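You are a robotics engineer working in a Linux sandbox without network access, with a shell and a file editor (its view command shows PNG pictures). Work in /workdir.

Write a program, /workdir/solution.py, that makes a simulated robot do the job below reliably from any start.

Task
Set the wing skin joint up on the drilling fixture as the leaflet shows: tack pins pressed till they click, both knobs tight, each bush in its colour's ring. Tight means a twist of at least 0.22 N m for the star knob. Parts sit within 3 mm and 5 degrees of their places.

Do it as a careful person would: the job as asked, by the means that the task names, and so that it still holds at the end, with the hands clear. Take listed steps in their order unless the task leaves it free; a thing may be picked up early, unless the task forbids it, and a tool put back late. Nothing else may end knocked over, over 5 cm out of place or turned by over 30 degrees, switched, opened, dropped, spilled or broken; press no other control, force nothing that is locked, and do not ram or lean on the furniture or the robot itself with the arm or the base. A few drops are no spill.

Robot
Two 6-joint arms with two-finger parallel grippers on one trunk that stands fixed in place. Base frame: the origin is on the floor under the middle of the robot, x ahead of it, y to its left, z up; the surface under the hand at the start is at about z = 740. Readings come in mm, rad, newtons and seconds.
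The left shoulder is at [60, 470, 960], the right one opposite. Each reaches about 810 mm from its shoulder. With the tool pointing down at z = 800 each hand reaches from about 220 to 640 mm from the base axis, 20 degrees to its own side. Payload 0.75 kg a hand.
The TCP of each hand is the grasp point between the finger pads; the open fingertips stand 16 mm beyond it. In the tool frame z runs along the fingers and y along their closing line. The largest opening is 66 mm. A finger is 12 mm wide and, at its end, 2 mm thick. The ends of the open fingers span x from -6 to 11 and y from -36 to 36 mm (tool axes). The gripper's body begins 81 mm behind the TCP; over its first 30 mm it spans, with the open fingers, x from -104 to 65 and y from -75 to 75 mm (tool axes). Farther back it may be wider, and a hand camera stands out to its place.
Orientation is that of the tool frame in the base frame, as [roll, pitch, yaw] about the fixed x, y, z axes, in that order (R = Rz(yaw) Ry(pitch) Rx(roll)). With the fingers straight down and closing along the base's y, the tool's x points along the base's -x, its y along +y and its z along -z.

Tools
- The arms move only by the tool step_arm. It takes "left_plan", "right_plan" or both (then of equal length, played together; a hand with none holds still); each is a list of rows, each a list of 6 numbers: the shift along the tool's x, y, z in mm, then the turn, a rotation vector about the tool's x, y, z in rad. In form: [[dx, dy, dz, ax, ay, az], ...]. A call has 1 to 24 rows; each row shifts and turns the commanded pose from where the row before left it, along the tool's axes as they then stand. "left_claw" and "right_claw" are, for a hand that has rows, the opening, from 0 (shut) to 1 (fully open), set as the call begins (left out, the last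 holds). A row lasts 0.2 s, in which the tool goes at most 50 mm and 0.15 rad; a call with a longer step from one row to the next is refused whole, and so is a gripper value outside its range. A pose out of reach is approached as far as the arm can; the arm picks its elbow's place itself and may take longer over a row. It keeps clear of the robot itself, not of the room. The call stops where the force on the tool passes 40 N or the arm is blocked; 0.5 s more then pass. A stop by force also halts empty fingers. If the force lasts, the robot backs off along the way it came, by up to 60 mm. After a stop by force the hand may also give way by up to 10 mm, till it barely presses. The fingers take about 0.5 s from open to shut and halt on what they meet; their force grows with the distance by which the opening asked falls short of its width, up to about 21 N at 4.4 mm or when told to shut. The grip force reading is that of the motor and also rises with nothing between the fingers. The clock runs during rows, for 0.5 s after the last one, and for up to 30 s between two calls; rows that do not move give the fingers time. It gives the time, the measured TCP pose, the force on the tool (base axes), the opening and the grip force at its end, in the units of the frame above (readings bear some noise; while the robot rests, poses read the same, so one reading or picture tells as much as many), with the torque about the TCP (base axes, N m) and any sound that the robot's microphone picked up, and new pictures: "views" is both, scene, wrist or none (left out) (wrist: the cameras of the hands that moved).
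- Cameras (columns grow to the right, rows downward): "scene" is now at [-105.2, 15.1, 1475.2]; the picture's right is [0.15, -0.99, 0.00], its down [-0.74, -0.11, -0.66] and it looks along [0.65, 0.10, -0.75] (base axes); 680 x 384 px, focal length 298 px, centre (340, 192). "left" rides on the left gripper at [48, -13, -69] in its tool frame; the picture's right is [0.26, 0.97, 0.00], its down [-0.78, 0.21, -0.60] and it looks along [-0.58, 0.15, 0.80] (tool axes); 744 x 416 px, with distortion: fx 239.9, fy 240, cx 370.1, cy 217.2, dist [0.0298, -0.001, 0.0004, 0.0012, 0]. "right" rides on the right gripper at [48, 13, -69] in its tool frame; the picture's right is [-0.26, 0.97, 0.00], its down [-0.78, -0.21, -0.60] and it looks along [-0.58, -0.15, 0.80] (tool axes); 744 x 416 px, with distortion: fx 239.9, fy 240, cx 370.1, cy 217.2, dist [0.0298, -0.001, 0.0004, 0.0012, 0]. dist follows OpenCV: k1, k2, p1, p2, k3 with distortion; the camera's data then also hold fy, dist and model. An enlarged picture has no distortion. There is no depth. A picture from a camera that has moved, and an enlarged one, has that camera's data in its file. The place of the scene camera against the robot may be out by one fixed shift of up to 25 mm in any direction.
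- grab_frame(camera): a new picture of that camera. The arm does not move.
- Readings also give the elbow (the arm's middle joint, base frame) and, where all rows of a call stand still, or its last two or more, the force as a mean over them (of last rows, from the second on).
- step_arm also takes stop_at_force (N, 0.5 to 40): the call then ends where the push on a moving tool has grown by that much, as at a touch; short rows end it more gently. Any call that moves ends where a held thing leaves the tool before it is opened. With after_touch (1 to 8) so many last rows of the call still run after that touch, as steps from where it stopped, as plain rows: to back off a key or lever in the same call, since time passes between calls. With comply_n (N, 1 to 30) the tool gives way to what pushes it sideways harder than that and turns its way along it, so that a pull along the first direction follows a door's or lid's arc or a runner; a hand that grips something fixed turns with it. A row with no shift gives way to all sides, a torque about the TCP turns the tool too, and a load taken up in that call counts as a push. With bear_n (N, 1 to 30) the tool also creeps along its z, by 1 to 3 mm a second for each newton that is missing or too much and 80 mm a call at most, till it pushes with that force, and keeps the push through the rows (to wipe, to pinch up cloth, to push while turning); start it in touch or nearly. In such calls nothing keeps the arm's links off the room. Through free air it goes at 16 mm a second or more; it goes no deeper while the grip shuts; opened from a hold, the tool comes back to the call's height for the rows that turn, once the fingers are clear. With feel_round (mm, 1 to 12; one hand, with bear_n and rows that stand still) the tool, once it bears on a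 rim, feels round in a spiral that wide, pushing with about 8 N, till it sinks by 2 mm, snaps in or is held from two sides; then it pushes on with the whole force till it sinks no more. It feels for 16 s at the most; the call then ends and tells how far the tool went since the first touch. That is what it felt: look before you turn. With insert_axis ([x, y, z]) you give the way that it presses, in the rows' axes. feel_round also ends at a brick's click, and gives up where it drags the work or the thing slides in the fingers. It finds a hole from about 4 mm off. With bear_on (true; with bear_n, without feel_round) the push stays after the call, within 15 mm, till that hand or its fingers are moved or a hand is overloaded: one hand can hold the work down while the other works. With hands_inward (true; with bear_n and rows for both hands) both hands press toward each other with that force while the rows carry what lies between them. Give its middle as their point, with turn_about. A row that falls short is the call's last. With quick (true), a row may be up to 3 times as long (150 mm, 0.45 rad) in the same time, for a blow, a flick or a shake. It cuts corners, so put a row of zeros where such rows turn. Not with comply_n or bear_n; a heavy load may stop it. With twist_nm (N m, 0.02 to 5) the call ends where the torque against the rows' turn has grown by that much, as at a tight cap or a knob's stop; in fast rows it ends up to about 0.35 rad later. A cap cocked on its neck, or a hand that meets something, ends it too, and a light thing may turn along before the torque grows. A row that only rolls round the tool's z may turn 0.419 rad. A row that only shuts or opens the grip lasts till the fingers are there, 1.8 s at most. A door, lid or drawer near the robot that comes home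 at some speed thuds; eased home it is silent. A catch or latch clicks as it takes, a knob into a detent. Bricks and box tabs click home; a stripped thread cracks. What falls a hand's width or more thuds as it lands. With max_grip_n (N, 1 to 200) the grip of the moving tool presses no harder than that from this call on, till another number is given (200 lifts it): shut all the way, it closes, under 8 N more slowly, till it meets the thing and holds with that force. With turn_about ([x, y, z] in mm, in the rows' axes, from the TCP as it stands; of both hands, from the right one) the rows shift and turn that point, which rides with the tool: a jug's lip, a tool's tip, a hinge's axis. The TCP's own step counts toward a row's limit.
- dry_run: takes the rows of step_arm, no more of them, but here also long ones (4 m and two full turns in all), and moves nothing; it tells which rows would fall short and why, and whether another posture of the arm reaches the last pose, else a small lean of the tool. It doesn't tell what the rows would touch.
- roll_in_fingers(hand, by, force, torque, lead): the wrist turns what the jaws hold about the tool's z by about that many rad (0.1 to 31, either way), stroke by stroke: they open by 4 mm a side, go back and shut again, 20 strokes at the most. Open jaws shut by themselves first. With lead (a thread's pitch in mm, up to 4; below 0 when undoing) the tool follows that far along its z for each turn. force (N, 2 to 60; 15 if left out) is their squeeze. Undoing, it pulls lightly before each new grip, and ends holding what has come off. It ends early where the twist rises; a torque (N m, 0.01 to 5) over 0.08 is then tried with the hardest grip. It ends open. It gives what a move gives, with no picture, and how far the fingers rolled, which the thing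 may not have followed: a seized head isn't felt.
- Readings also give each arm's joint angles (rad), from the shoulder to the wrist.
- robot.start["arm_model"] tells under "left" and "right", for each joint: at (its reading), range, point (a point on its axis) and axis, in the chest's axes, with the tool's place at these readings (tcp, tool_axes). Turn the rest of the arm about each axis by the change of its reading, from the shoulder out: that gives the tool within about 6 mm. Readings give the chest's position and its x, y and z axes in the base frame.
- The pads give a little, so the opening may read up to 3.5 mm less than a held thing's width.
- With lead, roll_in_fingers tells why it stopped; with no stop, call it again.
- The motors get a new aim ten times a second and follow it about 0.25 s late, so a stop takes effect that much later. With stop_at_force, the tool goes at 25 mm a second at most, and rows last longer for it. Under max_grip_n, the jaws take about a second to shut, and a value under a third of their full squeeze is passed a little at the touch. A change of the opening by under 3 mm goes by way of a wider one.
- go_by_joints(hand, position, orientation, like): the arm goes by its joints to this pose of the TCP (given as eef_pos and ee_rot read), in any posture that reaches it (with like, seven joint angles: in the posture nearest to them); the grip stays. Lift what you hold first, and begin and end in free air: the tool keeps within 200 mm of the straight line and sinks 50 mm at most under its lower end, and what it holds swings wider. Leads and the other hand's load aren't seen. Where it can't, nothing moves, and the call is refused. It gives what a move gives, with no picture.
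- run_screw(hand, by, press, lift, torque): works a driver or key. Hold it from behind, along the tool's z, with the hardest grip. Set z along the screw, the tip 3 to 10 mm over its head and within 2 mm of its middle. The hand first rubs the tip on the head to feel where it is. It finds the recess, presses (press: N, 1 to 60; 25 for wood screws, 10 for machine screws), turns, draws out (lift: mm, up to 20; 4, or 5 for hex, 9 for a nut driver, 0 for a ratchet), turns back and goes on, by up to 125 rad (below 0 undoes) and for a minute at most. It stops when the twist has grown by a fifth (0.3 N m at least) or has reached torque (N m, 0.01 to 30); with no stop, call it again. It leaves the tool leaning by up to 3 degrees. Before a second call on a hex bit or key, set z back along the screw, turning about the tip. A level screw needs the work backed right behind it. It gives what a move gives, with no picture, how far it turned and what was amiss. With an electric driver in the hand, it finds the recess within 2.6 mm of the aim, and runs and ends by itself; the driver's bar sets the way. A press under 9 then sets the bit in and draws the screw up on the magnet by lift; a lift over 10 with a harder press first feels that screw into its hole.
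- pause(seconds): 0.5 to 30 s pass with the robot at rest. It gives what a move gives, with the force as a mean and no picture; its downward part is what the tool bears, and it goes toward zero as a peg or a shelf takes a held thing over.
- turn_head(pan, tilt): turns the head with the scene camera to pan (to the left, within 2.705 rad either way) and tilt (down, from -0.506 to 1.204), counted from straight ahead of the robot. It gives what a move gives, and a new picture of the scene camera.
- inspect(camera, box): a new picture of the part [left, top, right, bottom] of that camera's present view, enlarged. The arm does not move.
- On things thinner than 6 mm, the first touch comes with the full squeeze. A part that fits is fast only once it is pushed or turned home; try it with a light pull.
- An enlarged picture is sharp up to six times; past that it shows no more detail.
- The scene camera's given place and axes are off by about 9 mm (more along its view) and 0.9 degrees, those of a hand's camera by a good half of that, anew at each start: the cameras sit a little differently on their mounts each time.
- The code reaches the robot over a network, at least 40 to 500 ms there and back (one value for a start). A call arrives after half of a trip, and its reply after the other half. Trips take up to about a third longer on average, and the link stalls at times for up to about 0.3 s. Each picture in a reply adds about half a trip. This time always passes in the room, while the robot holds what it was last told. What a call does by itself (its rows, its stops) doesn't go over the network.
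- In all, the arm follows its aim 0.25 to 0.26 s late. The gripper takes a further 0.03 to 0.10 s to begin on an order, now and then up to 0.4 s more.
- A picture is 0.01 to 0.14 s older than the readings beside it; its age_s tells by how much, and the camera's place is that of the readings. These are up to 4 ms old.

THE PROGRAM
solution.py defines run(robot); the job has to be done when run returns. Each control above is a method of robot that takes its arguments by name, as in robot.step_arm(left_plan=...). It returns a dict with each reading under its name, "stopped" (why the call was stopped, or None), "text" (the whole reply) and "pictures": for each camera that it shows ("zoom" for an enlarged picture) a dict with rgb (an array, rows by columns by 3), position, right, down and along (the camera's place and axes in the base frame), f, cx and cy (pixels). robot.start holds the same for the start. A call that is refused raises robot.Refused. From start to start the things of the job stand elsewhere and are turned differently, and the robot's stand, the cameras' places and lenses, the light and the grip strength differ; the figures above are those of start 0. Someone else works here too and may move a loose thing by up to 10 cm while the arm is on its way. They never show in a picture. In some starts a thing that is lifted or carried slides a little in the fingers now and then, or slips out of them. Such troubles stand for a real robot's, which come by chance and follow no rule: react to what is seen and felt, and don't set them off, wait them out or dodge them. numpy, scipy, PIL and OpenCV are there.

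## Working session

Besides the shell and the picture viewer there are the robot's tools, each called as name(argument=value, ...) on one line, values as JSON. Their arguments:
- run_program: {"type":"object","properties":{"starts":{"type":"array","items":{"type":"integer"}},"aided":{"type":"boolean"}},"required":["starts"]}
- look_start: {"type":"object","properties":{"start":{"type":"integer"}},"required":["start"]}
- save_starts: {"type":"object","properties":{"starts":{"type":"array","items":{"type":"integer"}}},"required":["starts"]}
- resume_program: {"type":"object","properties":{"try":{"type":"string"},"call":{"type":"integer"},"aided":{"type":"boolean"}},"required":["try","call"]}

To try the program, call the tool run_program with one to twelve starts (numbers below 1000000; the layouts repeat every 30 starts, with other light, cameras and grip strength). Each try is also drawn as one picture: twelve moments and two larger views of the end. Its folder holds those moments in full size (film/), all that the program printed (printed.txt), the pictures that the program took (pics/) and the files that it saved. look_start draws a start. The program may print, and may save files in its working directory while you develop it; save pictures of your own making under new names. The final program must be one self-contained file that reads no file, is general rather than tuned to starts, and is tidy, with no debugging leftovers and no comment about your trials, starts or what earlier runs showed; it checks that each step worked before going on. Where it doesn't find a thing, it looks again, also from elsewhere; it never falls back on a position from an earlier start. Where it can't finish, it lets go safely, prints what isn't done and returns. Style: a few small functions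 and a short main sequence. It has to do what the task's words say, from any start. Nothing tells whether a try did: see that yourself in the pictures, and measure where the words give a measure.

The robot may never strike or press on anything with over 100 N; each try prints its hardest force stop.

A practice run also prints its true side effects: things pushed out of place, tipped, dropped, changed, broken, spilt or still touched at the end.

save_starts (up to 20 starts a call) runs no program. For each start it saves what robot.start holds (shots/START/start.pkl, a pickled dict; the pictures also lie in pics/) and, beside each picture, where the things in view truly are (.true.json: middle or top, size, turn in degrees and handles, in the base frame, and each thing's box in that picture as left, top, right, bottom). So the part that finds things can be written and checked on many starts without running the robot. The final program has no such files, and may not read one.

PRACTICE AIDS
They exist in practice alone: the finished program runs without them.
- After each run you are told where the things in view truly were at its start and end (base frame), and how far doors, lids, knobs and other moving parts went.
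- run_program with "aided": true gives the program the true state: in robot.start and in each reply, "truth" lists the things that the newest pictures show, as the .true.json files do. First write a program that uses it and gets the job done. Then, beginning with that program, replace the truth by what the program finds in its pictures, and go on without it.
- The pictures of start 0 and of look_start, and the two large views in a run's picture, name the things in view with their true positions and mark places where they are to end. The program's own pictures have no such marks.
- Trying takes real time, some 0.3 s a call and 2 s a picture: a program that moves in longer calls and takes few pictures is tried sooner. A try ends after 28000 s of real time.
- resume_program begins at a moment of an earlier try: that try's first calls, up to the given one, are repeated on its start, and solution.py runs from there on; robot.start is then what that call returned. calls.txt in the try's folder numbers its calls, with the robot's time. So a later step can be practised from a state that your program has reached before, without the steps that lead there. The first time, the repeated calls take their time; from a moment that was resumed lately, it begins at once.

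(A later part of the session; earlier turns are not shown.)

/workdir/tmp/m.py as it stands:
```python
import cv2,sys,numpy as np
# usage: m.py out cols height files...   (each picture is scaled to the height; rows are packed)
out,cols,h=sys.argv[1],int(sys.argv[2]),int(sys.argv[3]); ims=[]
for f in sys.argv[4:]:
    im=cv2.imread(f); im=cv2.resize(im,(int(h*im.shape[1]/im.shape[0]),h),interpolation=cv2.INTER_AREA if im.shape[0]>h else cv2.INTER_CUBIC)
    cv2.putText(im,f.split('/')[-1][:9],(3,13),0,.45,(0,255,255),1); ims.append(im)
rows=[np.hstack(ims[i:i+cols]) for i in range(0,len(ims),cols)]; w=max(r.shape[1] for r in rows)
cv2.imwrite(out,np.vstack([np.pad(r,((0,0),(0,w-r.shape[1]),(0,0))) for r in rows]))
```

```bash
cd /workdir && export OMP_NUM_THREADS=1; grep -h " find " runs/02[89]_*/out.txt | awk '$1<30 {print $5,$6}' | sort | awk '{a[$1]=a[$1]" "$2} END{for(k in a) print k,a[k]}' | cut -c1-90; grep -c . runs/029_start16/out.txt; grep " find knob" runs/029_start16/out.txt | head -5; ls runs/029_start16/pics | head -20 | tr '\n' ' '; python tmp/m.py tmp/a.jpg 2 330 $(ls runs/029_start16/pics/*zoom.png | sed -n '5,7p')
```

```text
spacer  0.65 0.67 0.72 0.76 0.80 0.80 0.81 0.81 0.83 0.83 0.84 0.85 0.85 0.85 0.86 0.89
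fixture  0.46 0.62 0.62 0.69 0.76 0.80 0.81 0.88
board  0.97 0.98 0.98 0.98 0.99 0.99 0.99 0.99
block  0.86 0.87 0.87 0.88 0.89 0.89 0.89 0.89
yellow  0.10 0.56 0.57 0.59 0.64 0.66 0.68 0.69 0.70 0.72 0.72 0.73 0.76 0.76 0.78 0.81
white  0.31 0.51 0.58 0.61 0.64 0.65 0.65 0.68 0.69 0.69 0.71 0.76 0.79 0.80 0.84 0.86
leaflet  0.66 0.68 0.68 0.74 0.74 0.75 0.79 0.80
pin  0.47 0.54 0.55 0.55 0.56 0.56 0.57 0.58 0.58 0.59 0.59 0.59 0.61 0.61 0.61 0.61 0.62 
knob  0.20 0.58 0.62 0.62 0.63 0.64 0.64 0.66 0.66 0.70 0.70 0.76 0.77 0.78 0.82
jig  0.80 0.84 0.85 0.85 0.86 0.86 0.86 0.87
skin  0.88 0.91 0.93 0.93 0.93 0.94 0.94 0.94 0.94 0.94 0.94 0.94 0.95 0.96 0.97 0.97
stringer  0.94 0.96 0.96 0.97 0.97 0.97 0.97 0.97
blue  0.16 0.46 0.53 0.59 0.60 0.61 0.61 0.62 0.65 0.71 0.74 0.74 0.75 0.77 0.85
581
  18     29    44 find knob 0.20 (array([ 219.4, -379.2,  755.4]), array([0., 0., 1.]))
  96    272   220 find knob 0.85 (array([433.8, 489.7, 755.7]), array([0., 0., 1.]))
  97    272   223 find knob 0.81 (array([ 791.7, -395.7,  755.7]), array([0., 0., 1.]))
000_left.json 000_left.png 000_right.json 000_right.png 000_scene.json 000_scene.png 006_zoom.json 006_zoom.png 009_zoom.json 009_zoom.png 015_zoom.json 015_zoom.png 018_zoom.json 018_zoom.png 019_scene.json 019_scene.png 020_zoom.json 020_zoom.png 021_zoom.json 021_zoom.png 
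```

View /workdir/tmp/a.jpg

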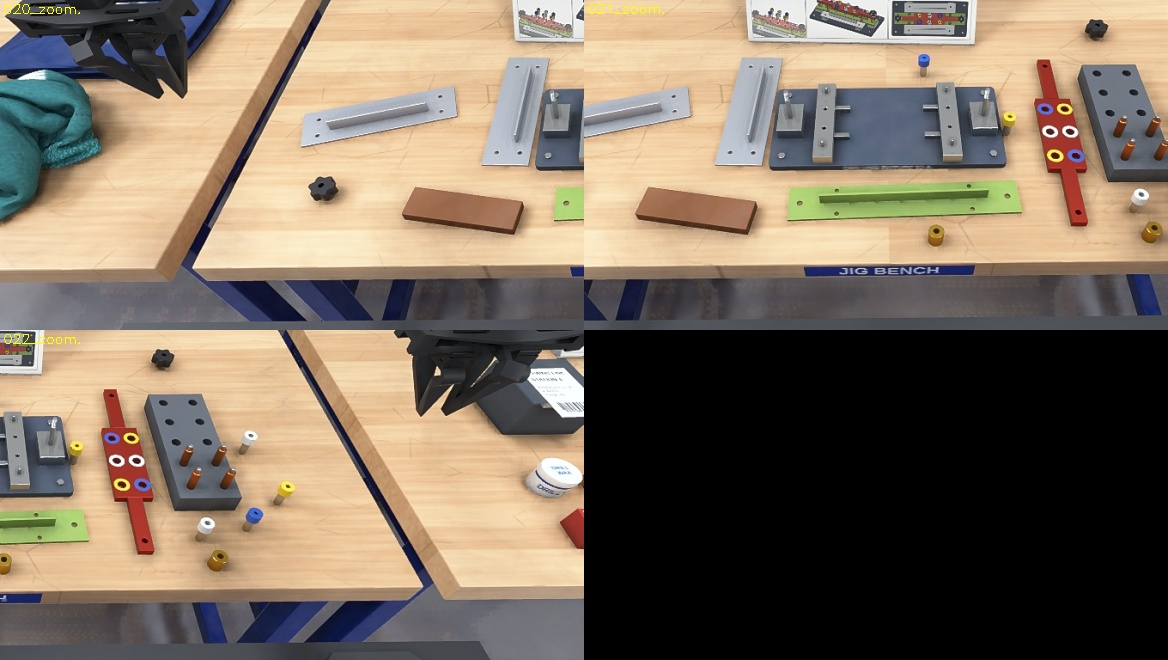

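```bash
cd /workdir && ls && wc -l src/*.py solution.py && cat src/a_base.py src/b_solid.py src/b_parts.py
```

```text
build.py
dev.json
dev.py
mont.py
old
pics
runs
shots
solution.py
src
start0
tmp
    72 src/a_base.py
    61 src/b_parts.py
   136 src/b_solid.py
   248 src/c_fit.py
    42 src/d_kin.py
    22 src/e0.py
    31 src/e1.py
    33 src/e2.py
    26 src/e3.py
   209 src/e_arm.py
   160 src/f_survey.py
   172 src/g_cell.py
   145 src/h_plan.py
   316 src/i_skills.py
   201 src/j_main.py
    18 src/log.py
    66 src/z_dev.py
  1830 solution.py
  3788 total
"""Sets the wing skin joint up on the drilling fixture.

Every part has a solid model whose edges are fitted to the pictures. The fits tell where the
parts lie, how they sit in the fingers and where the hands truly are. Units: mm, rad, N.
"""
import contextlib
import functools
import itertools

import cv2
import numpy as np
from scipy.ndimage import gaussian_filter1d, maximum_filter1d
from scipy.spatial import ConvexHull
from scipy.spatial.transform import Rotation

cv2.setNumThreads(1)
norm, inv = np.linalg.norm, np.linalg.inv
UP = np.array([0., 0., 1.])
TABLE = 740.
BENCH = np.array([230., 630.])


class Trouble(Exception):
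    """A step did not work."""


# ---------------------------------------------------------------- poses

def turn(vector):
    return cv2.Rodrigues(np.array(vector, float))[0]


def turn_of(matrix):
    return Rotation.from_matrix(matrix).as_rotvec()


def pose(place=(0, 0, 0), axes=np.eye(3)):
    out = np.eye(4)
    out[:3, :3], out[:3, 3] = axes, place
    return out


def flat(x, y, z, yaw=0.):
    return pose((x, y, z), turn(UP * yaw))


def apply(frame, points):
    return np.asarray(points) @ frame[:3, :3].T + frame[:3, 3]


def shifted(frame, by):
    return pose(frame[:3, 3] + by, frame[:3, :3])


def nudged(frame, twist):
    """The frame shifted and turned about its own origin, along the base's axes."""
    return pose(frame[:3, 3] + twist[:3], turn(twist[3:]) @ frame[:3, :3])


def gap(start, end):
    """The twist that nudges one frame onto another."""
    return np.r_[end[:3, 3] - start[:3, 3], turn_of(end[:3, :3] @ start[:3, :3].T)]


def yaw_of(frame):
    return np.arctan2(frame[1, 0], frame[0, 0])


def unit(vectors):
    return vectors / (norm(vectors, axis=-1, keepdims=True) + 1e-12)


# ---------------------------------------------------------------- solid models

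COLOURS = dict(wood=(215, 170, 125), plate=(76, 83, 96), steel=(144, 141, 137), alu=(168, 166, 168),
               green=(144, 167, 86), red=(157, 46, 33), brown=(145, 94, 66), blue=(71, 100, 192),
               yellow=(250, 212, 59), white=(255, 253, 250), brass=(165, 120, 36), copper=(165, 75, 28),
               black=(55, 55, 57), grey=(100, 102, 106), hole=(50, 35, 28), paper=(215, 212, 198))


class Hull:
    """A convex solid."""

    def __init__(self, points, colour, edges=True):
        self.points = np.array(points, float)
        self.colour, self.has_edges = colour, edges
        hull = ConvexHull(self.points)
        self.planes = np.unique(hull.equations.round(6), axis=0)
        self.middle = self.points.mean(0)
        self.reach = norm(self.points - self.middle, axis=1).max()
        self.lines = [self.points[list(set(hull.simplices[i]) & set(hull.simplices[j]))]
                      for i in range(len(hull.simplices)) for j in hull.neighbors[i]
                      if i < j and hull.equations[i, :3] @ hull.equations[j, :3] < .9]

    def edges(self, eye, step):
        return [along_line(a, b, step) for a, b in self.lines]

    def hit(self, eye, rays):
        """Distance along each ray to the surface, and the normal's upward part there."""
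        slope = rays @ self.planes[:, :3].T + 1e-12
        far = -(self.planes[:, :3] @ eye + self.planes[:, 3]) / slope
        entry = np.where(slope < 0, far, -np.inf)
        near = entry.max(1)
        inside = (near <= np.where(slope > 0, far, np.inf).min(1)) & (near > 0)
        return np.where(inside, near, np.inf), self.planes[entry.argmax(1), :3]


class Rod:
    """An upright cylinder; with no height it is a painted ring or a hole's mouth."""

    def __init__(self, x, y, radius, low, high, colour, edges='tsb'):
        self.xy, self.radius, self.low, self.high = np.array([x, y], float), radius, low, high
        self.colour, self.has_edges, self.lines = colour, edges, []
        self.middle = np.r_[x, y, (low + high) / 2]
        self.reach = np.hypot(radius, (high - low) / 2)
        self.points = np.array([(x + radius * np.cos(a), y + radius * np.sin(a), z)
                                for a in np.arange(16) * np.pi / 8 for z in (low, high)])

    def edges(self, eye, step):
        angle = np.linspace(0, 2 * np.pi, int(np.clip(8 * self.radius / step, 10, 60)), endpoint=False)
        out = np.c_[np.cos(angle), np.sin(angle), 0 * angle]
        found = [(np.r_[self.xy, z] + self.radius * out, np.cross(UP, out))
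                 for z, key in ((self.high, 't'), (self.low, 'b')) if key in self.has_edges]
        dx, dy = eye[:2] - self.xy
        if 's' in self.has_edges and np.hypot(dx, dy) > 1.2 * self.radius:
            for side in (-1, 1):
                a = np.arctan2(dy, dx) + side * np.arccos(self.radius / np.hypot(dx, dy))
                xy = self.xy + self.radius * np.array([np.cos(a), np.sin(a)])
                found.append(along_line(np.r_[xy, self.low], np.r_[xy, self.high], step * .7))
        return found

    def hit(self, eye, rays):
        off = eye[:2] - self.xy
        a, b = (rays[:, :2] ** 2).sum(1) + 1e-12, rays[:, :2] @ off
        square = b * b - a * (off @ off - self.radius ** 2)
        root = np.sqrt(np.abs(square))
        caps = np.sort((np.array([self.low, self.high]) - eye[2]) / (rays[:, 2:] + 1e-12), axis=1)
        wall = (-b - root) / a
        near = np.maximum(wall, caps[:, 0])
        inside = (square > 0) & (near <= np.minimum((root - b) / a, caps[:, 1])) & (near > 0)
        radial = np.c_[(off + rays[:, :2] * wall[:, None]) / self.radius, 0 * a]
        return np.where(inside, near, np.inf), np.where((wall > caps[:, 0])[:, None], radial, -np.sign(rays[:, 2:]) * UP)


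def along_line(a, b, step):
    count = int(norm(b - a) / step + .4)
    share = (np.arange(count)[:, None] + .5) / max(count, 1)
    return a + share * (b - a), np.tile(unit(b - a), (count, 1))


def box(x, y, length, width, low, high, colour, edges=True):
    corners = itertools.product((x - length / 2, x + length / 2), (y - width / 2, y + width / 2), (low, high))
    return Hull(list(corners), colour, edges)


def disc(x, y, radius, z, colour='hole', layer=2):
    return Rod(x, y, radius, z - .05, z + .02 * layer, colour, 't')


class Body:
    """A rigid thing made of solids. Its frame is given in its parent's, if it has one."""

    def __init__(self, kind, frame=np.eye(4), parent=None):
        self.kind, self.local, self.parent = kind, frame, parent
        self.handle, self.width = GRIPS.get(kind, (None, None))

    @property
    def solids(self):
        return MODELS.get(self.kind, [])

    @property
    def frame(self):
        return self.parent.frame @ self.local if self.parent else self.local

    @frame.setter
    def frame(self, value):
        self.local = inv(self.parent.frame) @ value if self.parent else value

    @property
    def place(self):
        return self.frame[:3, 3]

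    @property
    def middle(self):
        return apply(self.frame, outline_of(self.kind, 12).mean(0))

    @property
    def upright(self):
        return self.frame[2, 2] > .85

    def attach(self, parent):
        frame, self.parent = self.frame, parent
        self.frame = frame

    def rides_on(self, other):
        return self is other or bool(self.parent and self.parent.rides_on(other))

    def outline(self, step=12):
        return apply(self.frame, outline_of(self.kind, step))


@functools.lru_cache(None)
def outline_of(kind, step):
    """Points all along the edges of a model."""
    return np.concatenate([solid.points for solid in MODELS[kind]]
                          + [along_line(a, b, step)[0] for solid in MODELS[kind] for a, b in solid.lines])


SIDES = (-1, 1)
CORNERS = list(itertools.product(SIDES, SIDES))
RINGS = [(-50, 16, 'yellow'), (50, -16, 'yellow'), (50, 16, 'blue'), (-50, -16, 'blue'),
         (0, 16, 'white'), (0, -16, 'white')]
LONG = dict(board=85, skin=100, stringer=155, jig=155)
BUSHES = ('blue', 'yellow', 'white')
GRIPS = dict(board=((0, 0, 10), 50), skin=((0, 12, 13), 4), stringer=((0, 0, 13), 4), jig=((0, 0, 8.5), 58),
             pin=((0, 0, 40), 12.8), spacer=((0, 0, 13), 22), knob=((0, 0, 18), 37),
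             **{colour: ((0, 0, 38), 20) for colour in BUSHES})
BLOCK_HOLES = list(itertools.product((-92, -46, 0, 46, 92), (-25, 25)))


def fixture_model():
    solids = [Hull([(x * (185 - a), y * (85 - b), z) for x, y in CORNERS for a, b in ((0, 10), (10, 0), (3, 3))
                    for z in (0, 11.8)], 'plate')]
    for x in SIDES:
        solids += [box(100 * x, 0, 30, 160, 11.8, 28, 'steel'), box(155 * x, 0, 40, 58, 11.8, 31.7, 'steel'),
                   Rod(155 * x, 0, 3.9, 31.7, 88, 'steel', 's')]
    for x, y in CORNERS:
        solids += [disc(100 * x, 21 * y, 3.2, 28), Rod(100 * x, 58 * y, 3, 28, 37.5, 'steel', 's'),
                   box(72.5 * x, 30 * y, 25, 8, 11.8, 22, 'steel'), Rod(166 * x, 66 * y, 5.3, 12, 16, 'steel', '')]
    return solids


def knob_model():
    lobe = [(0, 0)] + [(side * a, r) for a, r in ((.07, 19.8), (.26, 17.2), (np.pi / 6, 14.6)) for side in SIDES]
    return [Hull([(r * np.cos(a + k * np.pi / 3), r * np.sin(a + k * np.pi / 3), z) for a, r in lobe for z in (11.4, 26)],
                 'black') for k in range(6)] + [Rod(0, 0, 10.8, 0, 11.4, 'steel', 'sb'), disc(0, 0, 4.5, 26), disc(0, 0, 3.4, 0)]


def finger_model(side):
    tip = itertools.product((-2.2, 7.9), (0, 1.37 * side), (16,))
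    middle = itertools.product((-18.45, 16.85), (4.4 * side, 22.2 * side), (-30,))
    root = [(x, y * side, z) for x, z in ((-18, -29), (18.5, -29), (26, -41), (-24, -55), (28, -50), (-22, -85), (19, -85))
            for y in (2.5, 27)]
    return [Hull([*tip, *middle], 'black'), Hull(root, 'black', False)]


MODELS = {
    'fixture': fixture_model(),
    'board': [box(0, 0, 168.6, 49.3, 0, 15.2, 'brown')],
    'skin': [box(0, 0, 250, 74.8, 0, 3.6, 'alu'), box(0, 12, 160, 3.9, 3.6, 23.5, 'alu')]
            + [disc(100 * x, y, 3.4, 3.6) for x in SIDES for y in (20, -17)],
    'stringer': [box(0, 0, 344, 58.2, 0, 3.7, 'green'), box(0, 0, 250, 3.8, 3.7, 23.4, 'green')]
                + [disc(100 * x, 21 * y, 3.4, 3.7) for x, y in CORNERS] + [disc(155 * x, 0, 4.4, 3.7) for x in SIDES],
    'jig': [box(0, 0, 150, 58, 0, 12, 'red'), box(0, 0, 344, 22, 0, 12, 'red')] + [disc(155 * x, 0, 4.4, 12) for x in SIDES]
           + [disc(x, y, 12.4, 12, colour, 1) for x, y, colour in RINGS] + [disc(x, y, 6.8, 12) for x, y, _ in RINGS],
    'block': [box(0, 0, 228, 92, 0, 32, 'grey')] + [disc(x, y, 7.1, 32) for x, y in BLOCK_HOLES],
    'pin': [Rod(0, 0, 6.35, 17.7, 51, 'copper'), Rod(0, 0, 3.1, 51, 59.5, 'steel', 'st'), Rod(0, 0, 2.8, 1, 18, 'steel', 'sb')],
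    'spacer': [Rod(0, 0, 11, 0, 24, 'brass'), disc(0, 0, 4.4, 24), disc(0, 0, 4.4, 0)],
    'knob': knob_model(),
    'leaflet': [Hull([(x, y + z * .52, z) for x in (-213, 213) for y in (0, 4) for z in (low, low + 52)], 'paper')
                for low in range(0, 260, 52)],
    'palm': [box(0, 0, 50, 150, -115, -81, 'black', False), box(50, 0, 30, 56, -111, -62, 'black', False),
             box(-62, 0, 84, 50, -150, -81, 'black', False), box(0, 0, 64, 64, -230, -110, 'black', False)],
    'link': [box(0, 0, 76, 76, -30, 330, 'black', False)],
    **{('finger', side): finger_model(side) for side in SIDES},
    **{colour: [Rod(0, 0, 10, 29, 42, colour), Rod(0, 0, 6, 0, 29, 'steel', 's'), disc(0, 0, 3.3, 42)] for colour in BUSHES},
}
```

```bash
cd /workdir && cat src/c_fit.py src/d_kin.py src/f_survey.py
```

```text
# ---------------------------------------------------------------- fitting models to pictures

def tone(rgb):
    """Colour coordinates in which brightness counts less than hue."""
    level = np.log(np.maximum(np.asarray(rgb, np.float32), 0) + 25)
    return level - .6 * level.mean(-1, keepdims=True)


class View:
    """A picture, taken by the camera that a body stands for."""

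    def __init__(self, picture, camera):
        self.camera, self.f = camera, picture['f']
        self.centre = np.array([picture['cx'], picture['cy']]) - .5
        self.rgb = picture['rgb']
        self.smooth = cv2.GaussianBlur(self.rgb.astype(np.float32), (0, 0), .8)
        self.size = np.array(self.rgb.shape[1::-1])
        some = self.smooth[::8, ::8].reshape(-1, 3)
        wood = some[(norm(unit(some) - unit(np.array(COLOURS['wood'])), axis=1) < .06) & (some[:, 0] > 90)]
        self.gain = COLOURS['wood'] / np.median(wood, axis=0) if len(wood) > 150 else np.full(3, 1.15)

    def masks(self):
        """For each of the COLOURS, the pixels that it explains about as well as any other, in light or shade."""
        seen = tone(self.smooth * self.gain)
        off = {name: np.minimum(*(norm(seen - tone(np.multiply(rgb, shade)), axis=2) for shade in (1, .62)))
               for name, rgb in COLOURS.items()}
        least = np.min(list(off.values()), axis=0)
        masks = {name: distance < np.minimum(least + .07, .4) for name, distance in off.items()}
        return {**masks, 'print': ~masks['wood']}

    def project(self, points):
        seen = apply(inv(self.camera.frame), points)
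        return self.f * seen[..., :2] / np.maximum(seen[..., 2:], 1e-3) + self.centre

    def rays(self, pixels):
        pixels = np.atleast_2d(pixels)
        return unit(np.c_[(pixels - self.centre) / self.f, np.ones(len(pixels))] @ self.camera.frame[:3, :3].T)

    def on_level(self, pixels, z):
        rays = self.rays(pixels)
        return self.camera.place + rays * (z - self.camera.place[2]) / rays[:, 2:]

    def shows(self, pixels, margin=3):
        return ((pixels > margin) & (pixels < self.size - 1 - margin)).all(-1)

    def colours(self, pixels):
        grid = np.asarray(pixels, np.float32).reshape(len(pixels), -1, 2)
        found = cv2.remap(self.smooth, grid[..., 0], grid[..., 1], cv2.INTER_CUBIC, borderMode=cv2.BORDER_REPLICATE)
        return found.reshape(pixels.shape[:-1] + (3,))

    def flow(self, points, motion):
        """Pixel motion of points, for each of their motions (points x motions x 3)."""
        axes = self.camera.frame[:3, :3]
        seen, motion = ((points - self.camera.place) @ axes)[:, None], motion @ axes
        return self.f / seen[..., 2:] * (motion[..., :2] - seen[..., :2] / seen[..., 2:] * motion[..., 2:])


def cast(eye, rays, bodies):
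    """Depth, expected colour and body index of what each ray meets first."""
    depth = np.where(rays[:, 2] < -.05, (TABLE - 6 - eye[2]) / np.minimum(rays[:, 2], -.05), 1e4)
    colour, owner = np.tile(np.array(COLOURS['wood'], float), (len(rays), 1)), np.full(len(rays), -1)
    for index, body in enumerate(bodies):
        frame = body.frame
        start, ways = apply(inv(frame), eye), rays @ frame[:3, :3]
        for solid in body.solids:
            to = solid.middle - start
            near = np.flatnonzero(to @ to - np.maximum(ways @ to, 0) ** 2 <= solid.reach ** 2)
            if len(near):
                far, normal = solid.hit(start, ways[near])
                first = far < depth[near]
                shade = .6 + .4 * (normal[first] @ frame[2, :3])
                near = near[first]
                depth[near], owner[near] = far[first], index
                colour[near] = shade[:, None] * COLOURS[solid.colour]
    return depth, colour, owner


class Edges:
    """Points on the visible edges of some bodies in a view, with the colour step expected across each."""

    def __init__(self, view, bodies, scene, spacing=7):
        self.view, eye, parts = view, view.camera.place, [(np.zeros((0, 3)), np.zeros((0, 3)), np.zeros(0, int))]
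        for index, body in enumerate(bodies):
            frame = body.frame
            start = apply(inv(frame), eye)
            for solid in body.solids:
                if solid.has_edges:
                    step = max(spacing * norm(solid.middle - start) / view.f, .5)
                    parts += [(apply(frame, p), t @ frame[:3, :3].T, np.full(len(p), index))
                              for p, t in solid.edges(start, step)]
        points, tangents, owner = map(np.concatenate, zip(*parts))
        keep = view.shows(view.project(points), 5) & ((points - eye) @ view.camera.frame[:3, 2] > 15)
        points, tangents, owner = points[keep], tangents[keep], owner[keep]
        pixels = view.project(points)
        way = view.flow(points, tangents[:, None])[:, 0]
        normal = unit(way) @ np.array([[0., 1], [-1, 0]])
        depth, colour, _ = cast(eye, view.rays(np.r_[pixels, pixels + 1.5 * normal, pixels - 1.5 * normal]), scene)
        colour = colour.reshape(3, -1, 3)
        step, far = colour[1] - colour[2], norm(points - eye, axis=1)
        keep = (depth[:len(far)] > far - .6) & (norm(step, axis=1) > 14) & (norm(way, axis=1) > .15 * view.f / far)
        self.points, self.pixels, self.normal, self.step = points[keep], pixels[keep], normal[keep], unit(step[keep])
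        self.owner = np.array(bodies + [None])[owner[keep]]

    def strength(self, reach):
        """How well the picture shows the expected step, at each whole offset along the normals."""
        if not len(self.pixels):
            return np.zeros((0, 2 * reach + 1))
        line = self.pixels[:, None] + np.arange(-reach - 1, reach + 2)[:, None] * self.normal[:, None]
        side = 2 * self.normal[:, None, ::-1] * (1, -1)
        left, right = self.view.colours(line + side), self.view.colours(line - side)
        mean = (left + right + self.view.colours(line)) / 3
        slope = (mean[:, 2:] - mean[:, :-2]) / 2
        size = norm(slope, axis=2)
        fitting = np.maximum((slope * self.step[:, None]).sum(2), .35 * size)
        crossing = norm(left - right, axis=2)[:, 1:-1] / 4
        return fitting * size ** 2 / (size ** 2 + 3 * crossing ** 2 + 1e-6) * self.view.shows(line[:, 1:-1], 1)


def peaks(strength):
    """Edge quality from 0 to 1 at the strength's local maxima, and their offsets between pixels."""
    before, after = np.roll(strength, 1, 1), np.roll(strength, -1, 1)
    top = (strength >= before) & (strength > after) & (strength > 2)
    top[:, [0, -1]] = False
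    fine = np.clip((after - before) / (2 * (2 * strength - before - after) + 1e-6), -.5, .5)
    return top * strength ** 2 / (strength ** 2 + 36), fine + np.arange(strength.shape[1]) - strength.shape[1] // 2


def search(quality, slopes, start, weight, random):
    """The parameters that put most points on edges: a cross-entropy search within the prior."""
    reach, rows = quality.shape[1] // 2, np.arange(len(quality))
    mean, spread = np.zeros(len(start)), np.eye(len(start)) * 1.1
    for _ in range(14):
        trials = mean + random.standard_normal((300, len(start))) @ spread.T
        trials[0], trials[1] = mean, 0
        moves = trials @ slopes.T
        blur = np.clip(.3 * np.sqrt(moves.var(0).mean()), 1, 8)
        field = gaussian_filter1d(maximum_filter1d(quality, 2 * int(blur) + 1, axis=1), blur * .7, axis=1, mode='constant')
        score = field[rows, np.clip(np.rint(moves).astype(int) + reach, 0, 2 * reach)] @ weight
        order = np.argsort(.5 * ((trials + start) ** 2).sum(1) - score)
        best = trials[order[:30]]
        spread = np.linalg.cholesky(.75 * np.atleast_2d(np.cov((best - mean).T)) + .25 * spread @ spread.T
                                    + 1e-9 * np.eye(len(start)))
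        mean = best[:12].mean(0)
    return mean


def loose(shift, tilt, axes=np.eye(3), pivot=(0, 0, 0)):
    """A prior: twists of one standard deviation, as columns. Tilts are in degrees, about a pivot off the origin."""
    sigma = np.r_[np.broadcast_to(shift, 3), np.radians(np.broadcast_to(tilt, 3))]
    twists = np.kron(np.eye(2), axes) * sigma
    twists[:3] += np.cross(pivot, twists[3:].T).T
    return twists[:, sigma > 0]


class Fit:
    """Moves the free bodies, within their priors, till the bodies' edges lie on those of the views."""

    def __init__(self, views, bodies, scene, free, rounds=2, seed=0):
        self.views, self.bodies, self.scene, self.free = views, bodies, scene, free
        self.first = {body: body.local for body in free}
        ends = np.cumsum([0] + [prior.shape[1] for prior in free.values()])
        self.span = {body: slice(a, b) for body, a, b in zip(free, ends, ends[1:])}
        self.x, self.info = np.zeros(ends[-1]), np.eye(ends[-1])
        random = np.random.default_rng(seed)
        self.move(random.standard_normal(len(self.x)) * .8 * bool(seed))
        for scale in (1, .35, .2)[:rounds]:
            edges, slopes, weight = self.linearise(9)
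            if len(slopes) >= 8:
                reach = int(np.clip(3 * scale * np.percentile(norm(slopes, axis=1), 80), 6, 110))
                quality = peaks(np.concatenate([e.strength(reach) for e in edges]))[0]
                self.move(scale * search(quality, slopes * scale, self.x * scale, weight * .5, random))
        for width in (2.2, 1.2):
            self.refine(width)

    def linearise(self, spacing):
        edges = [Edges(view, self.bodies, self.scene, spacing) for view in self.views]
        slopes = []
        for e in edges:
            motion = np.zeros((len(e.points), len(self.x), 3))
            for body, prior in self.free.items():
                share = np.array([owner.rides_on(body) for owner in e.owner], float) - e.view.camera.rides_on(body)
                arm = (e.points - body.place)[:, None]
                motion[:, self.span[body]] = share[:, None, None] * (prior[:3].T + np.cross(prior[3:].T, arm))
            slopes.append((e.view.flow(e.points, motion) * e.normal[:, None]).sum(2))
        self.owner = np.concatenate([e.owner for e in edges])
        self.source = np.concatenate([np.full(len(e.owner), i) for i, e in enumerate(edges)])
        group = np.array([self.bodies.index(o) for o in self.owner], int) * len(edges) + self.source
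        coarse = np.concatenate([.3 * e.view.f / norm(e.points - e.view.camera.place, axis=1) for e in edges])
        weight = np.minimum(1, np.sqrt(120 / np.maximum(np.bincount(group), 1)))[group]
        return edges, np.concatenate(slopes), weight / np.maximum(coarse, 1) ** 2

    def move(self, by):
        self.x = self.x + by
        for body in sorted(self.free, key=lambda b: -sum(b.rides_on(other) for other in self.free)):
            body.frame = nudged(body.frame, self.free[body] @ by[self.span[body]])

    def refine(self, width):
        self.edges, slopes, weight = self.linearise(6)
        quality, offset = peaks(np.concatenate([e.strength(7) for e in self.edges]))
        by, rows = np.zeros(len(self.x)), np.arange(len(slopes))
        for _ in range(8):
            miss = offset - (slopes @ by)[:, None]
            trust = quality * np.exp(-.5 * (miss / width) ** 2)
            pick = trust.argmax(1)
            pull = slopes.T * (trust[rows, pick] * weight)
            self.info = pull @ slopes + np.eye(len(by))
            by = np.linalg.solve(self.info, pull @ offset[rows, pick] - self.x)
        self.miss = miss[rows, pick]
        self.found = (np.abs(self.miss) < 1.6) & (quality[rows, pick] > .2)
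        self.move(by)

    def support(self, body=None, view=None):
        """The share and the number of edge points that the pictures bear out."""
        mine = np.array([body is None or owner is body for owner in self.owner], bool)
        if view is not None:
            mine &= self.source == self.views.index(view)
        return self.found[mine].sum() / max(mine.sum(), 1), int(self.found[mine].sum())

    def spread(self, body):
        """The covariance that is left of the body's twist."""
        part = self.span[body]
        return self.free[body] @ inv(self.info)[part, part] @ self.free[body].T

    def undo(self):
        for body, frame in self.first.items():
            body.local = frame

    def again(self, seed, free=()):
        """The better of this fit and one that begins elsewhere, or has other priors."""
        last = {body: body.local for body in self.free}
        self.undo()
        other = Fit(self.views, self.bodies, self.scene, {**self.free, **dict(free)}, seed=seed)
        if other.merit() > self.merit():
            return other
        for body, frame in last.items():
            body.local = frame
        return self

    def merit(self):
        return self.support(self.bodies[0])[0] + self.support()[0] - self.x @ self.x / 400


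def camera_frame(picture):
    axes = Rotation.from_matrix(np.c_[picture['right'], picture['down'], picture['along']]).as_matrix()
    return pose(picture['position'], axes)


# ---------------------------------------------------------------- kinematics

UPPER, ELBOW_BEND, FOREARM, HAND = 305.85, .1961, 300., 199.75
LOWEST, HIGHEST = np.array([-3., -1.75, .1, -2.9, .12, -2.95]), np.array([3., 1.17, 3., 2.9, 2.1, 2.95])


def about(axis, angle):
    c, s = np.cos(angle), np.sin(angle)
    return np.array([[c, 0, s], [0, 1, 0], [-s, 0, c]] if axis == 'y' else [[c, -s, 0], [s, c, 0], [0, 0, 1]])


def links(shoulder, q):
    """The frames of the six joints, and the tool's."""
    frames, frame = [], pose(shoulder)
    offsets = (0 * UP, 0 * UP, UPPER * about('y', ELBOW_BEND)[:, 2], 0 * UP, FOREARM * UP, 0 * UP)
    for axis, angle, offset in zip('zyyzyz', q, offsets):
        frame = frame @ pose(offset, about(axis, angle))
        frames.append(frame)
    return frames + [frame @ pose(HAND * UP)]


def jacobian(shoulder, q):
    *frames, tool = links(shoulder, q)
    axes = np.array([frame[:3, column] for frame, column in zip(frames, (2, 1, 1, 2, 1, 2))])
    return np.c_[np.cross(axes, [tool[:3, 3] - frame[:3, 3] for frame in frames]), axes].T


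def joints_for(shoulder, tool):
    """The joint angles for a tool frame, elbow up, and the distance from the shoulder to the wrist."""
    x, y, z = wrist = tool[:3, 3] - HAND * tool[:3, 2] - shoulder
    stretch = norm(wrist)
    inner = np.arccos(np.clip((UPPER ** 2 + stretch ** 2 - FOREARM ** 2) / (2 * UPPER * stretch), -1, 1))
    outer = np.arccos(np.clip((stretch ** 2 - UPPER ** 2 - FOREARM ** 2) / (2 * UPPER * FOREARM), -1, 1))
    q = [np.arctan2(y, x), np.arctan2(np.hypot(x, y), z) - inner - ELBOW_BEND, outer + ELBOW_BEND]
    r = (about('z', q[0]) @ about('y', q[1] + q[2])).T @ tool[:3, :3]
    q += [np.arctan2(r[1, 2], r[0, 2]), np.arccos(np.clip(r[2, 2], -1, 1)), np.arctan2(r[2, 1], -r[2, 0])]
    return np.array(q), stretch


def hand_axes(heading, lean):
    """Fingers down, leaning forward along the heading, with the camera on their near side."""
    return about('z', heading) @ about('y', np.pi - lean)
# ---------------------------------------------------------------- finding things

MAP_CORNER, MAP_SIZE = np.array([100., -820.]), np.array([900, 1640])
TURNS = dict(fixture=2, block=2, board=2, stringer=2, jig=2, skin=1, leaflet=1, knob=6)
TUMBLES = dict(spacer=[np.pi / 2], pin=[np.pi / 2], knob=[np.pi / 2, .92, np.pi],
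               **{colour: [1.48, np.pi] for colour in BUSHES})
WANTED = dict(fixture=1, jig=1, stringer=1, board=1, skin=2, block=1, leaflet=1,
              pin=4, knob=2, spacer=2, blue=2, yellow=2, white=2)


def paint(image, points, value):
    """Fills the outline of some points, given as columns and rows."""
    cv2.fillConvexPoly(image, cv2.convexHull(np.rint(np.clip(points, -3e3, 3e3) * 8).astype(np.int32)), value, shift=3)


class Relief:
    """The heights of some bodies, seen from above."""

    def __init__(self, bodies, middle=(550, 0), reach=900, cell=4.):
        self.corner, self.cell, self.widened = np.array(middle[:2]) - reach, cell, {}
        self.heights = np.full((int(2 * reach / cell),) * 2, TABLE, np.float32)
        solids = [apply(body.frame, solid.points) for body in bodies for solid in body.solids]
        for corners in sorted(solids, key=lambda corners: corners[:, 2].max()):
            paint(self.heights, (corners[:, :2] - self.corner) / cell, corners[:, 2].max())

    def clearance(self, points, margin):
        """How high the points are, at the least, above all that is within a margin of them."""
        if margin not in self.widened:
            size = 2 * round(margin / self.cell) + 1
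            self.widened[margin] = cv2.dilate(self.heights, cv2.getStructuringElement(cv2.MORPH_ELLIPSE, (size, size)))
        at = np.clip(np.rint((points[..., :2] - self.corner) / self.cell), 0, len(self.heights) - 1).astype(int)
        return (points[..., 2] - self.widened[margin][at[..., 1], at[..., 0]]).min(-1)


def evidence(view, body, scene):
    """The share of the body's visible pixels that look more like it than like what is behind it."""
    corners = view.project(apply(body.frame, np.concatenate([solid.points for solid in body.solids])))
    low, high = np.maximum(corners.min(0), 0), np.minimum(corners.max(0), view.size - 1)
    if (high - low < 2).any():
        return 0., 0
    pixels = np.stack(np.meshgrid(*np.linspace(low, high, 30).T), -1).reshape(-1, 2)
    others = [other for other in scene if other is not body]
    _, with_it, owner = cast(view.camera.place, view.rays(pixels), [body] + others)
    pixels, with_it = pixels[owner == 0], with_it[owner == 0]
    without = cast(view.camera.place, view.rays(pixels), others)[1]
    telling = norm(tone(with_it) - tone(without), axis=1) > .15
    seen = tone(view.gain * view.colours(pixels)) if len(pixels) else with_it
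    like, unlike = norm(seen - tone(with_it), axis=1), norm(seen - tone(without), axis=1)
    return ((like < unlike) & (like < .4))[telling].sum() / max(telling.sum(), 1), telling.sum()


def unexplained(view, scene, colour):
    """The pixels of a colour that no known thing accounts for."""
    covered = {name: np.zeros(view.size[::-1], np.uint8) for name in COLOURS}
    for body in scene:
        for solid in body.solids:
            corners = apply(body.frame, solid.points)
            if ((corners - view.camera.place) @ view.camera.frame[:3, 2] > 5).all():
                paint(covered[solid.colour], view.project(corners), 1)
    mask = view.masks[colour] | view.masks['grey'] & (colour == 'black')
    for name, area in covered.items():
        anything = name in (colour, 'paper', 'black') or colour == 'print'
        mask = mask & ~((cv2.dilate(area, np.ones((3, 3))) > 0) & (view.masks[name] | anything))
    return mask.astype(np.float32)


def colour_map(views, scene, colour, heights, cell):
    """From above: where something unknown of a colour may reach through the given heights."""
    xs, ys = (corner + np.arange(0, size, cell) for corner, size in zip(MAP_CORNER, MAP_SIZE))
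    points = np.stack(np.broadcast_arrays(xs[None], ys[:, None], TABLE + np.reshape(heights, (-1, 1, 1))), -1)
    found = np.zeros(points.shape[1:3], np.float32)
    for view in views:
        mask = unexplained(view, scene, colour)
        layers = [cv2.remap(mask, layer[..., 0], layer[..., 1], cv2.INTER_LINEAR)
                  for layer in view.project(points).astype(np.float32)]
        found = np.maximum(found, np.min(layers, axis=0))
    return found


def stencil(shape, frame, cell):
    """A filter that answers to the colour of the shape's first solid, with none of it around."""
    reach = int(max(norm(apply(frame, solid.points)[:, :2], axis=1).max() for solid in shape) / cell) + 5
    inside, whole = np.zeros((2, 2 * reach + 1, 2 * reach + 1), np.float32)
    for solid in sorted(shape, key=lambda solid: apply(frame, solid.points)[:, 2].max()):
        corners = apply(frame, solid.points)[:, :2] / cell + reach
        paint(inside, corners, float(solid.colour == shape[0].colour))
        paint(whole, corners, 1)
    around = cv2.dilate(whole, np.ones((9, 9))) - cv2.dilate(whole, np.ones((3, 3)))
    return inside / inside.sum() - .6 * around / around.sum()


def guesses(kind, views, scene, region):
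    """The frames on the bench where a thing of this kind is most likely to stand."""
    shape = [box(0, 20, 426, 40, -1, 0, 'print')] if kind == 'leaflet' else MODELS[kind]
    main = shape[0]
    cell = 4 if main.reach > 50 else 2
    seen = colour_map(views, scene, main.colour, np.percentile(main.points[:, 2], (0, 100)), cell)
    yaws = np.arange(0, 2 * np.pi / TURNS[kind], .1 if cell > 2 else .26) if kind in TURNS else [0.]
    if kind == 'leaflet':
        yaws = -np.pi / 2 + np.arange(-.5, .5, .03)
    scores = np.array([cv2.filter2D(seen, -1, stencil(shape, flat(0, 0, 0, yaw), cell),
                                    borderType=cv2.BORDER_CONSTANT) for yaw in yaws])
    best, frames = np.ascontiguousarray(scores.max(0)), []
    places = MAP_CORNER + cell * np.stack(np.indices(best.shape)[::-1], -1)
    best[((places < region[0]) | (places > region[1])).any(-1)] = 0
    while len(frames) < (14 if kind in TUMBLES else 3) and best.max() > .15:
        at = np.unravel_index(best.argmax(), best.shape)
        frames.append(flat(*places[at], TABLE, yaws[scores[:, at[0], at[1]].argmax()]))
        best[norm(places - places[at], axis=-1) < max(14, main.reach / 4)] = 0
    return frames


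def patches(kind, views, scene, region):
    """Places in line with the largest unexplained patches of a small part's colour, each with its camera's place."""
    found = []
    for view in views:
        mask = cv2.morphologyEx(unexplained(view, scene, MODELS[kind][0].colour), cv2.MORPH_OPEN, np.ones((3, 3)))
        _, _, stats, pixels = cv2.connectedComponentsWithStats(mask.astype(np.uint8))
        for count, place in zip(stats[1:, -1], view.on_level(pixels, TABLE + 10)[1:]):
            area = count * (norm(place - view.camera.place) / view.f) ** 2
            if 40 < area < 2000 and ((place[:2] > region[0]) & (place[:2] < region[1])).all():
                found.append((area, place, view.camera.place))
    return [patch[1:] for patch in sorted(found, key=lambda patch: -patch[0])[:6]]


def postures(kind, tilt, count=12):
    """Frames of a small part tipped over by a tilt, in all headings, with the middle of its colour at the origin."""
    middle = np.mean([solid.middle for solid in MODELS[kind] if solid.colour == MODELS[kind][0].colour], axis=0)
    headings = np.arange(count) * 2 * np.pi / count if np.sin(tilt) > .5 else (0, .35, .7) if kind == 'knob' else (0,)
    return [pose(axes=about('z', heading) @ about('y', tilt) @ about('z', np.pi / 6)) @ pose(-middle) for heading in headings]


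def grounded(kind, frame, eye, relief):
    """The frames along a line of sight at which a thing rests on what is below it."""
    points = apply(frame, outline_of(kind, 12))
    middle = points.mean(0)
    shifts = np.outer(np.arange(-20, 130), (eye - middle) / (eye - middle)[2])
    room = relief.clearance(middle + (points - middle) * (.7, .7, 1) + shifts[:, None], 0)
    return [shifted(frame, shift) for shift in shifts[(-.5 < room) & (room <= .5)]]


def resting(body, shift, turning):
    """The prior of a thing at rest: it is level if it stands on the bench, and elsewhere it may lean."""
    leans = not body.upright or abs(body.place[2] - TABLE) > 2
    return loose((shift, shift, leans * .8), (2 * leans, 2 * leans, turning * (body.kind in TURNS or not body.upright)),
                 pivot=body.middle - body.place)


def coverage(body, views, scene):
    """How well, from 0 to 1, the colours in the views speak for a body."""
    share, count = np.transpose([evidence(view, body, scene) for view in views])
    return share @ count / (count.sum() + 10)


def likeness(body, views, scene, prior):
    """Fits a body to the views; tells from 0 to 1 how well they show it there."""
    views = [view for view in views if view.shows(view.project(body.place), -60)]
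    if not views:
        return 0.
    return Fit(views, [body], scene + [body] * (body not in scene), {body: prior}).support()[0] * coverage(body, views, scene)
```

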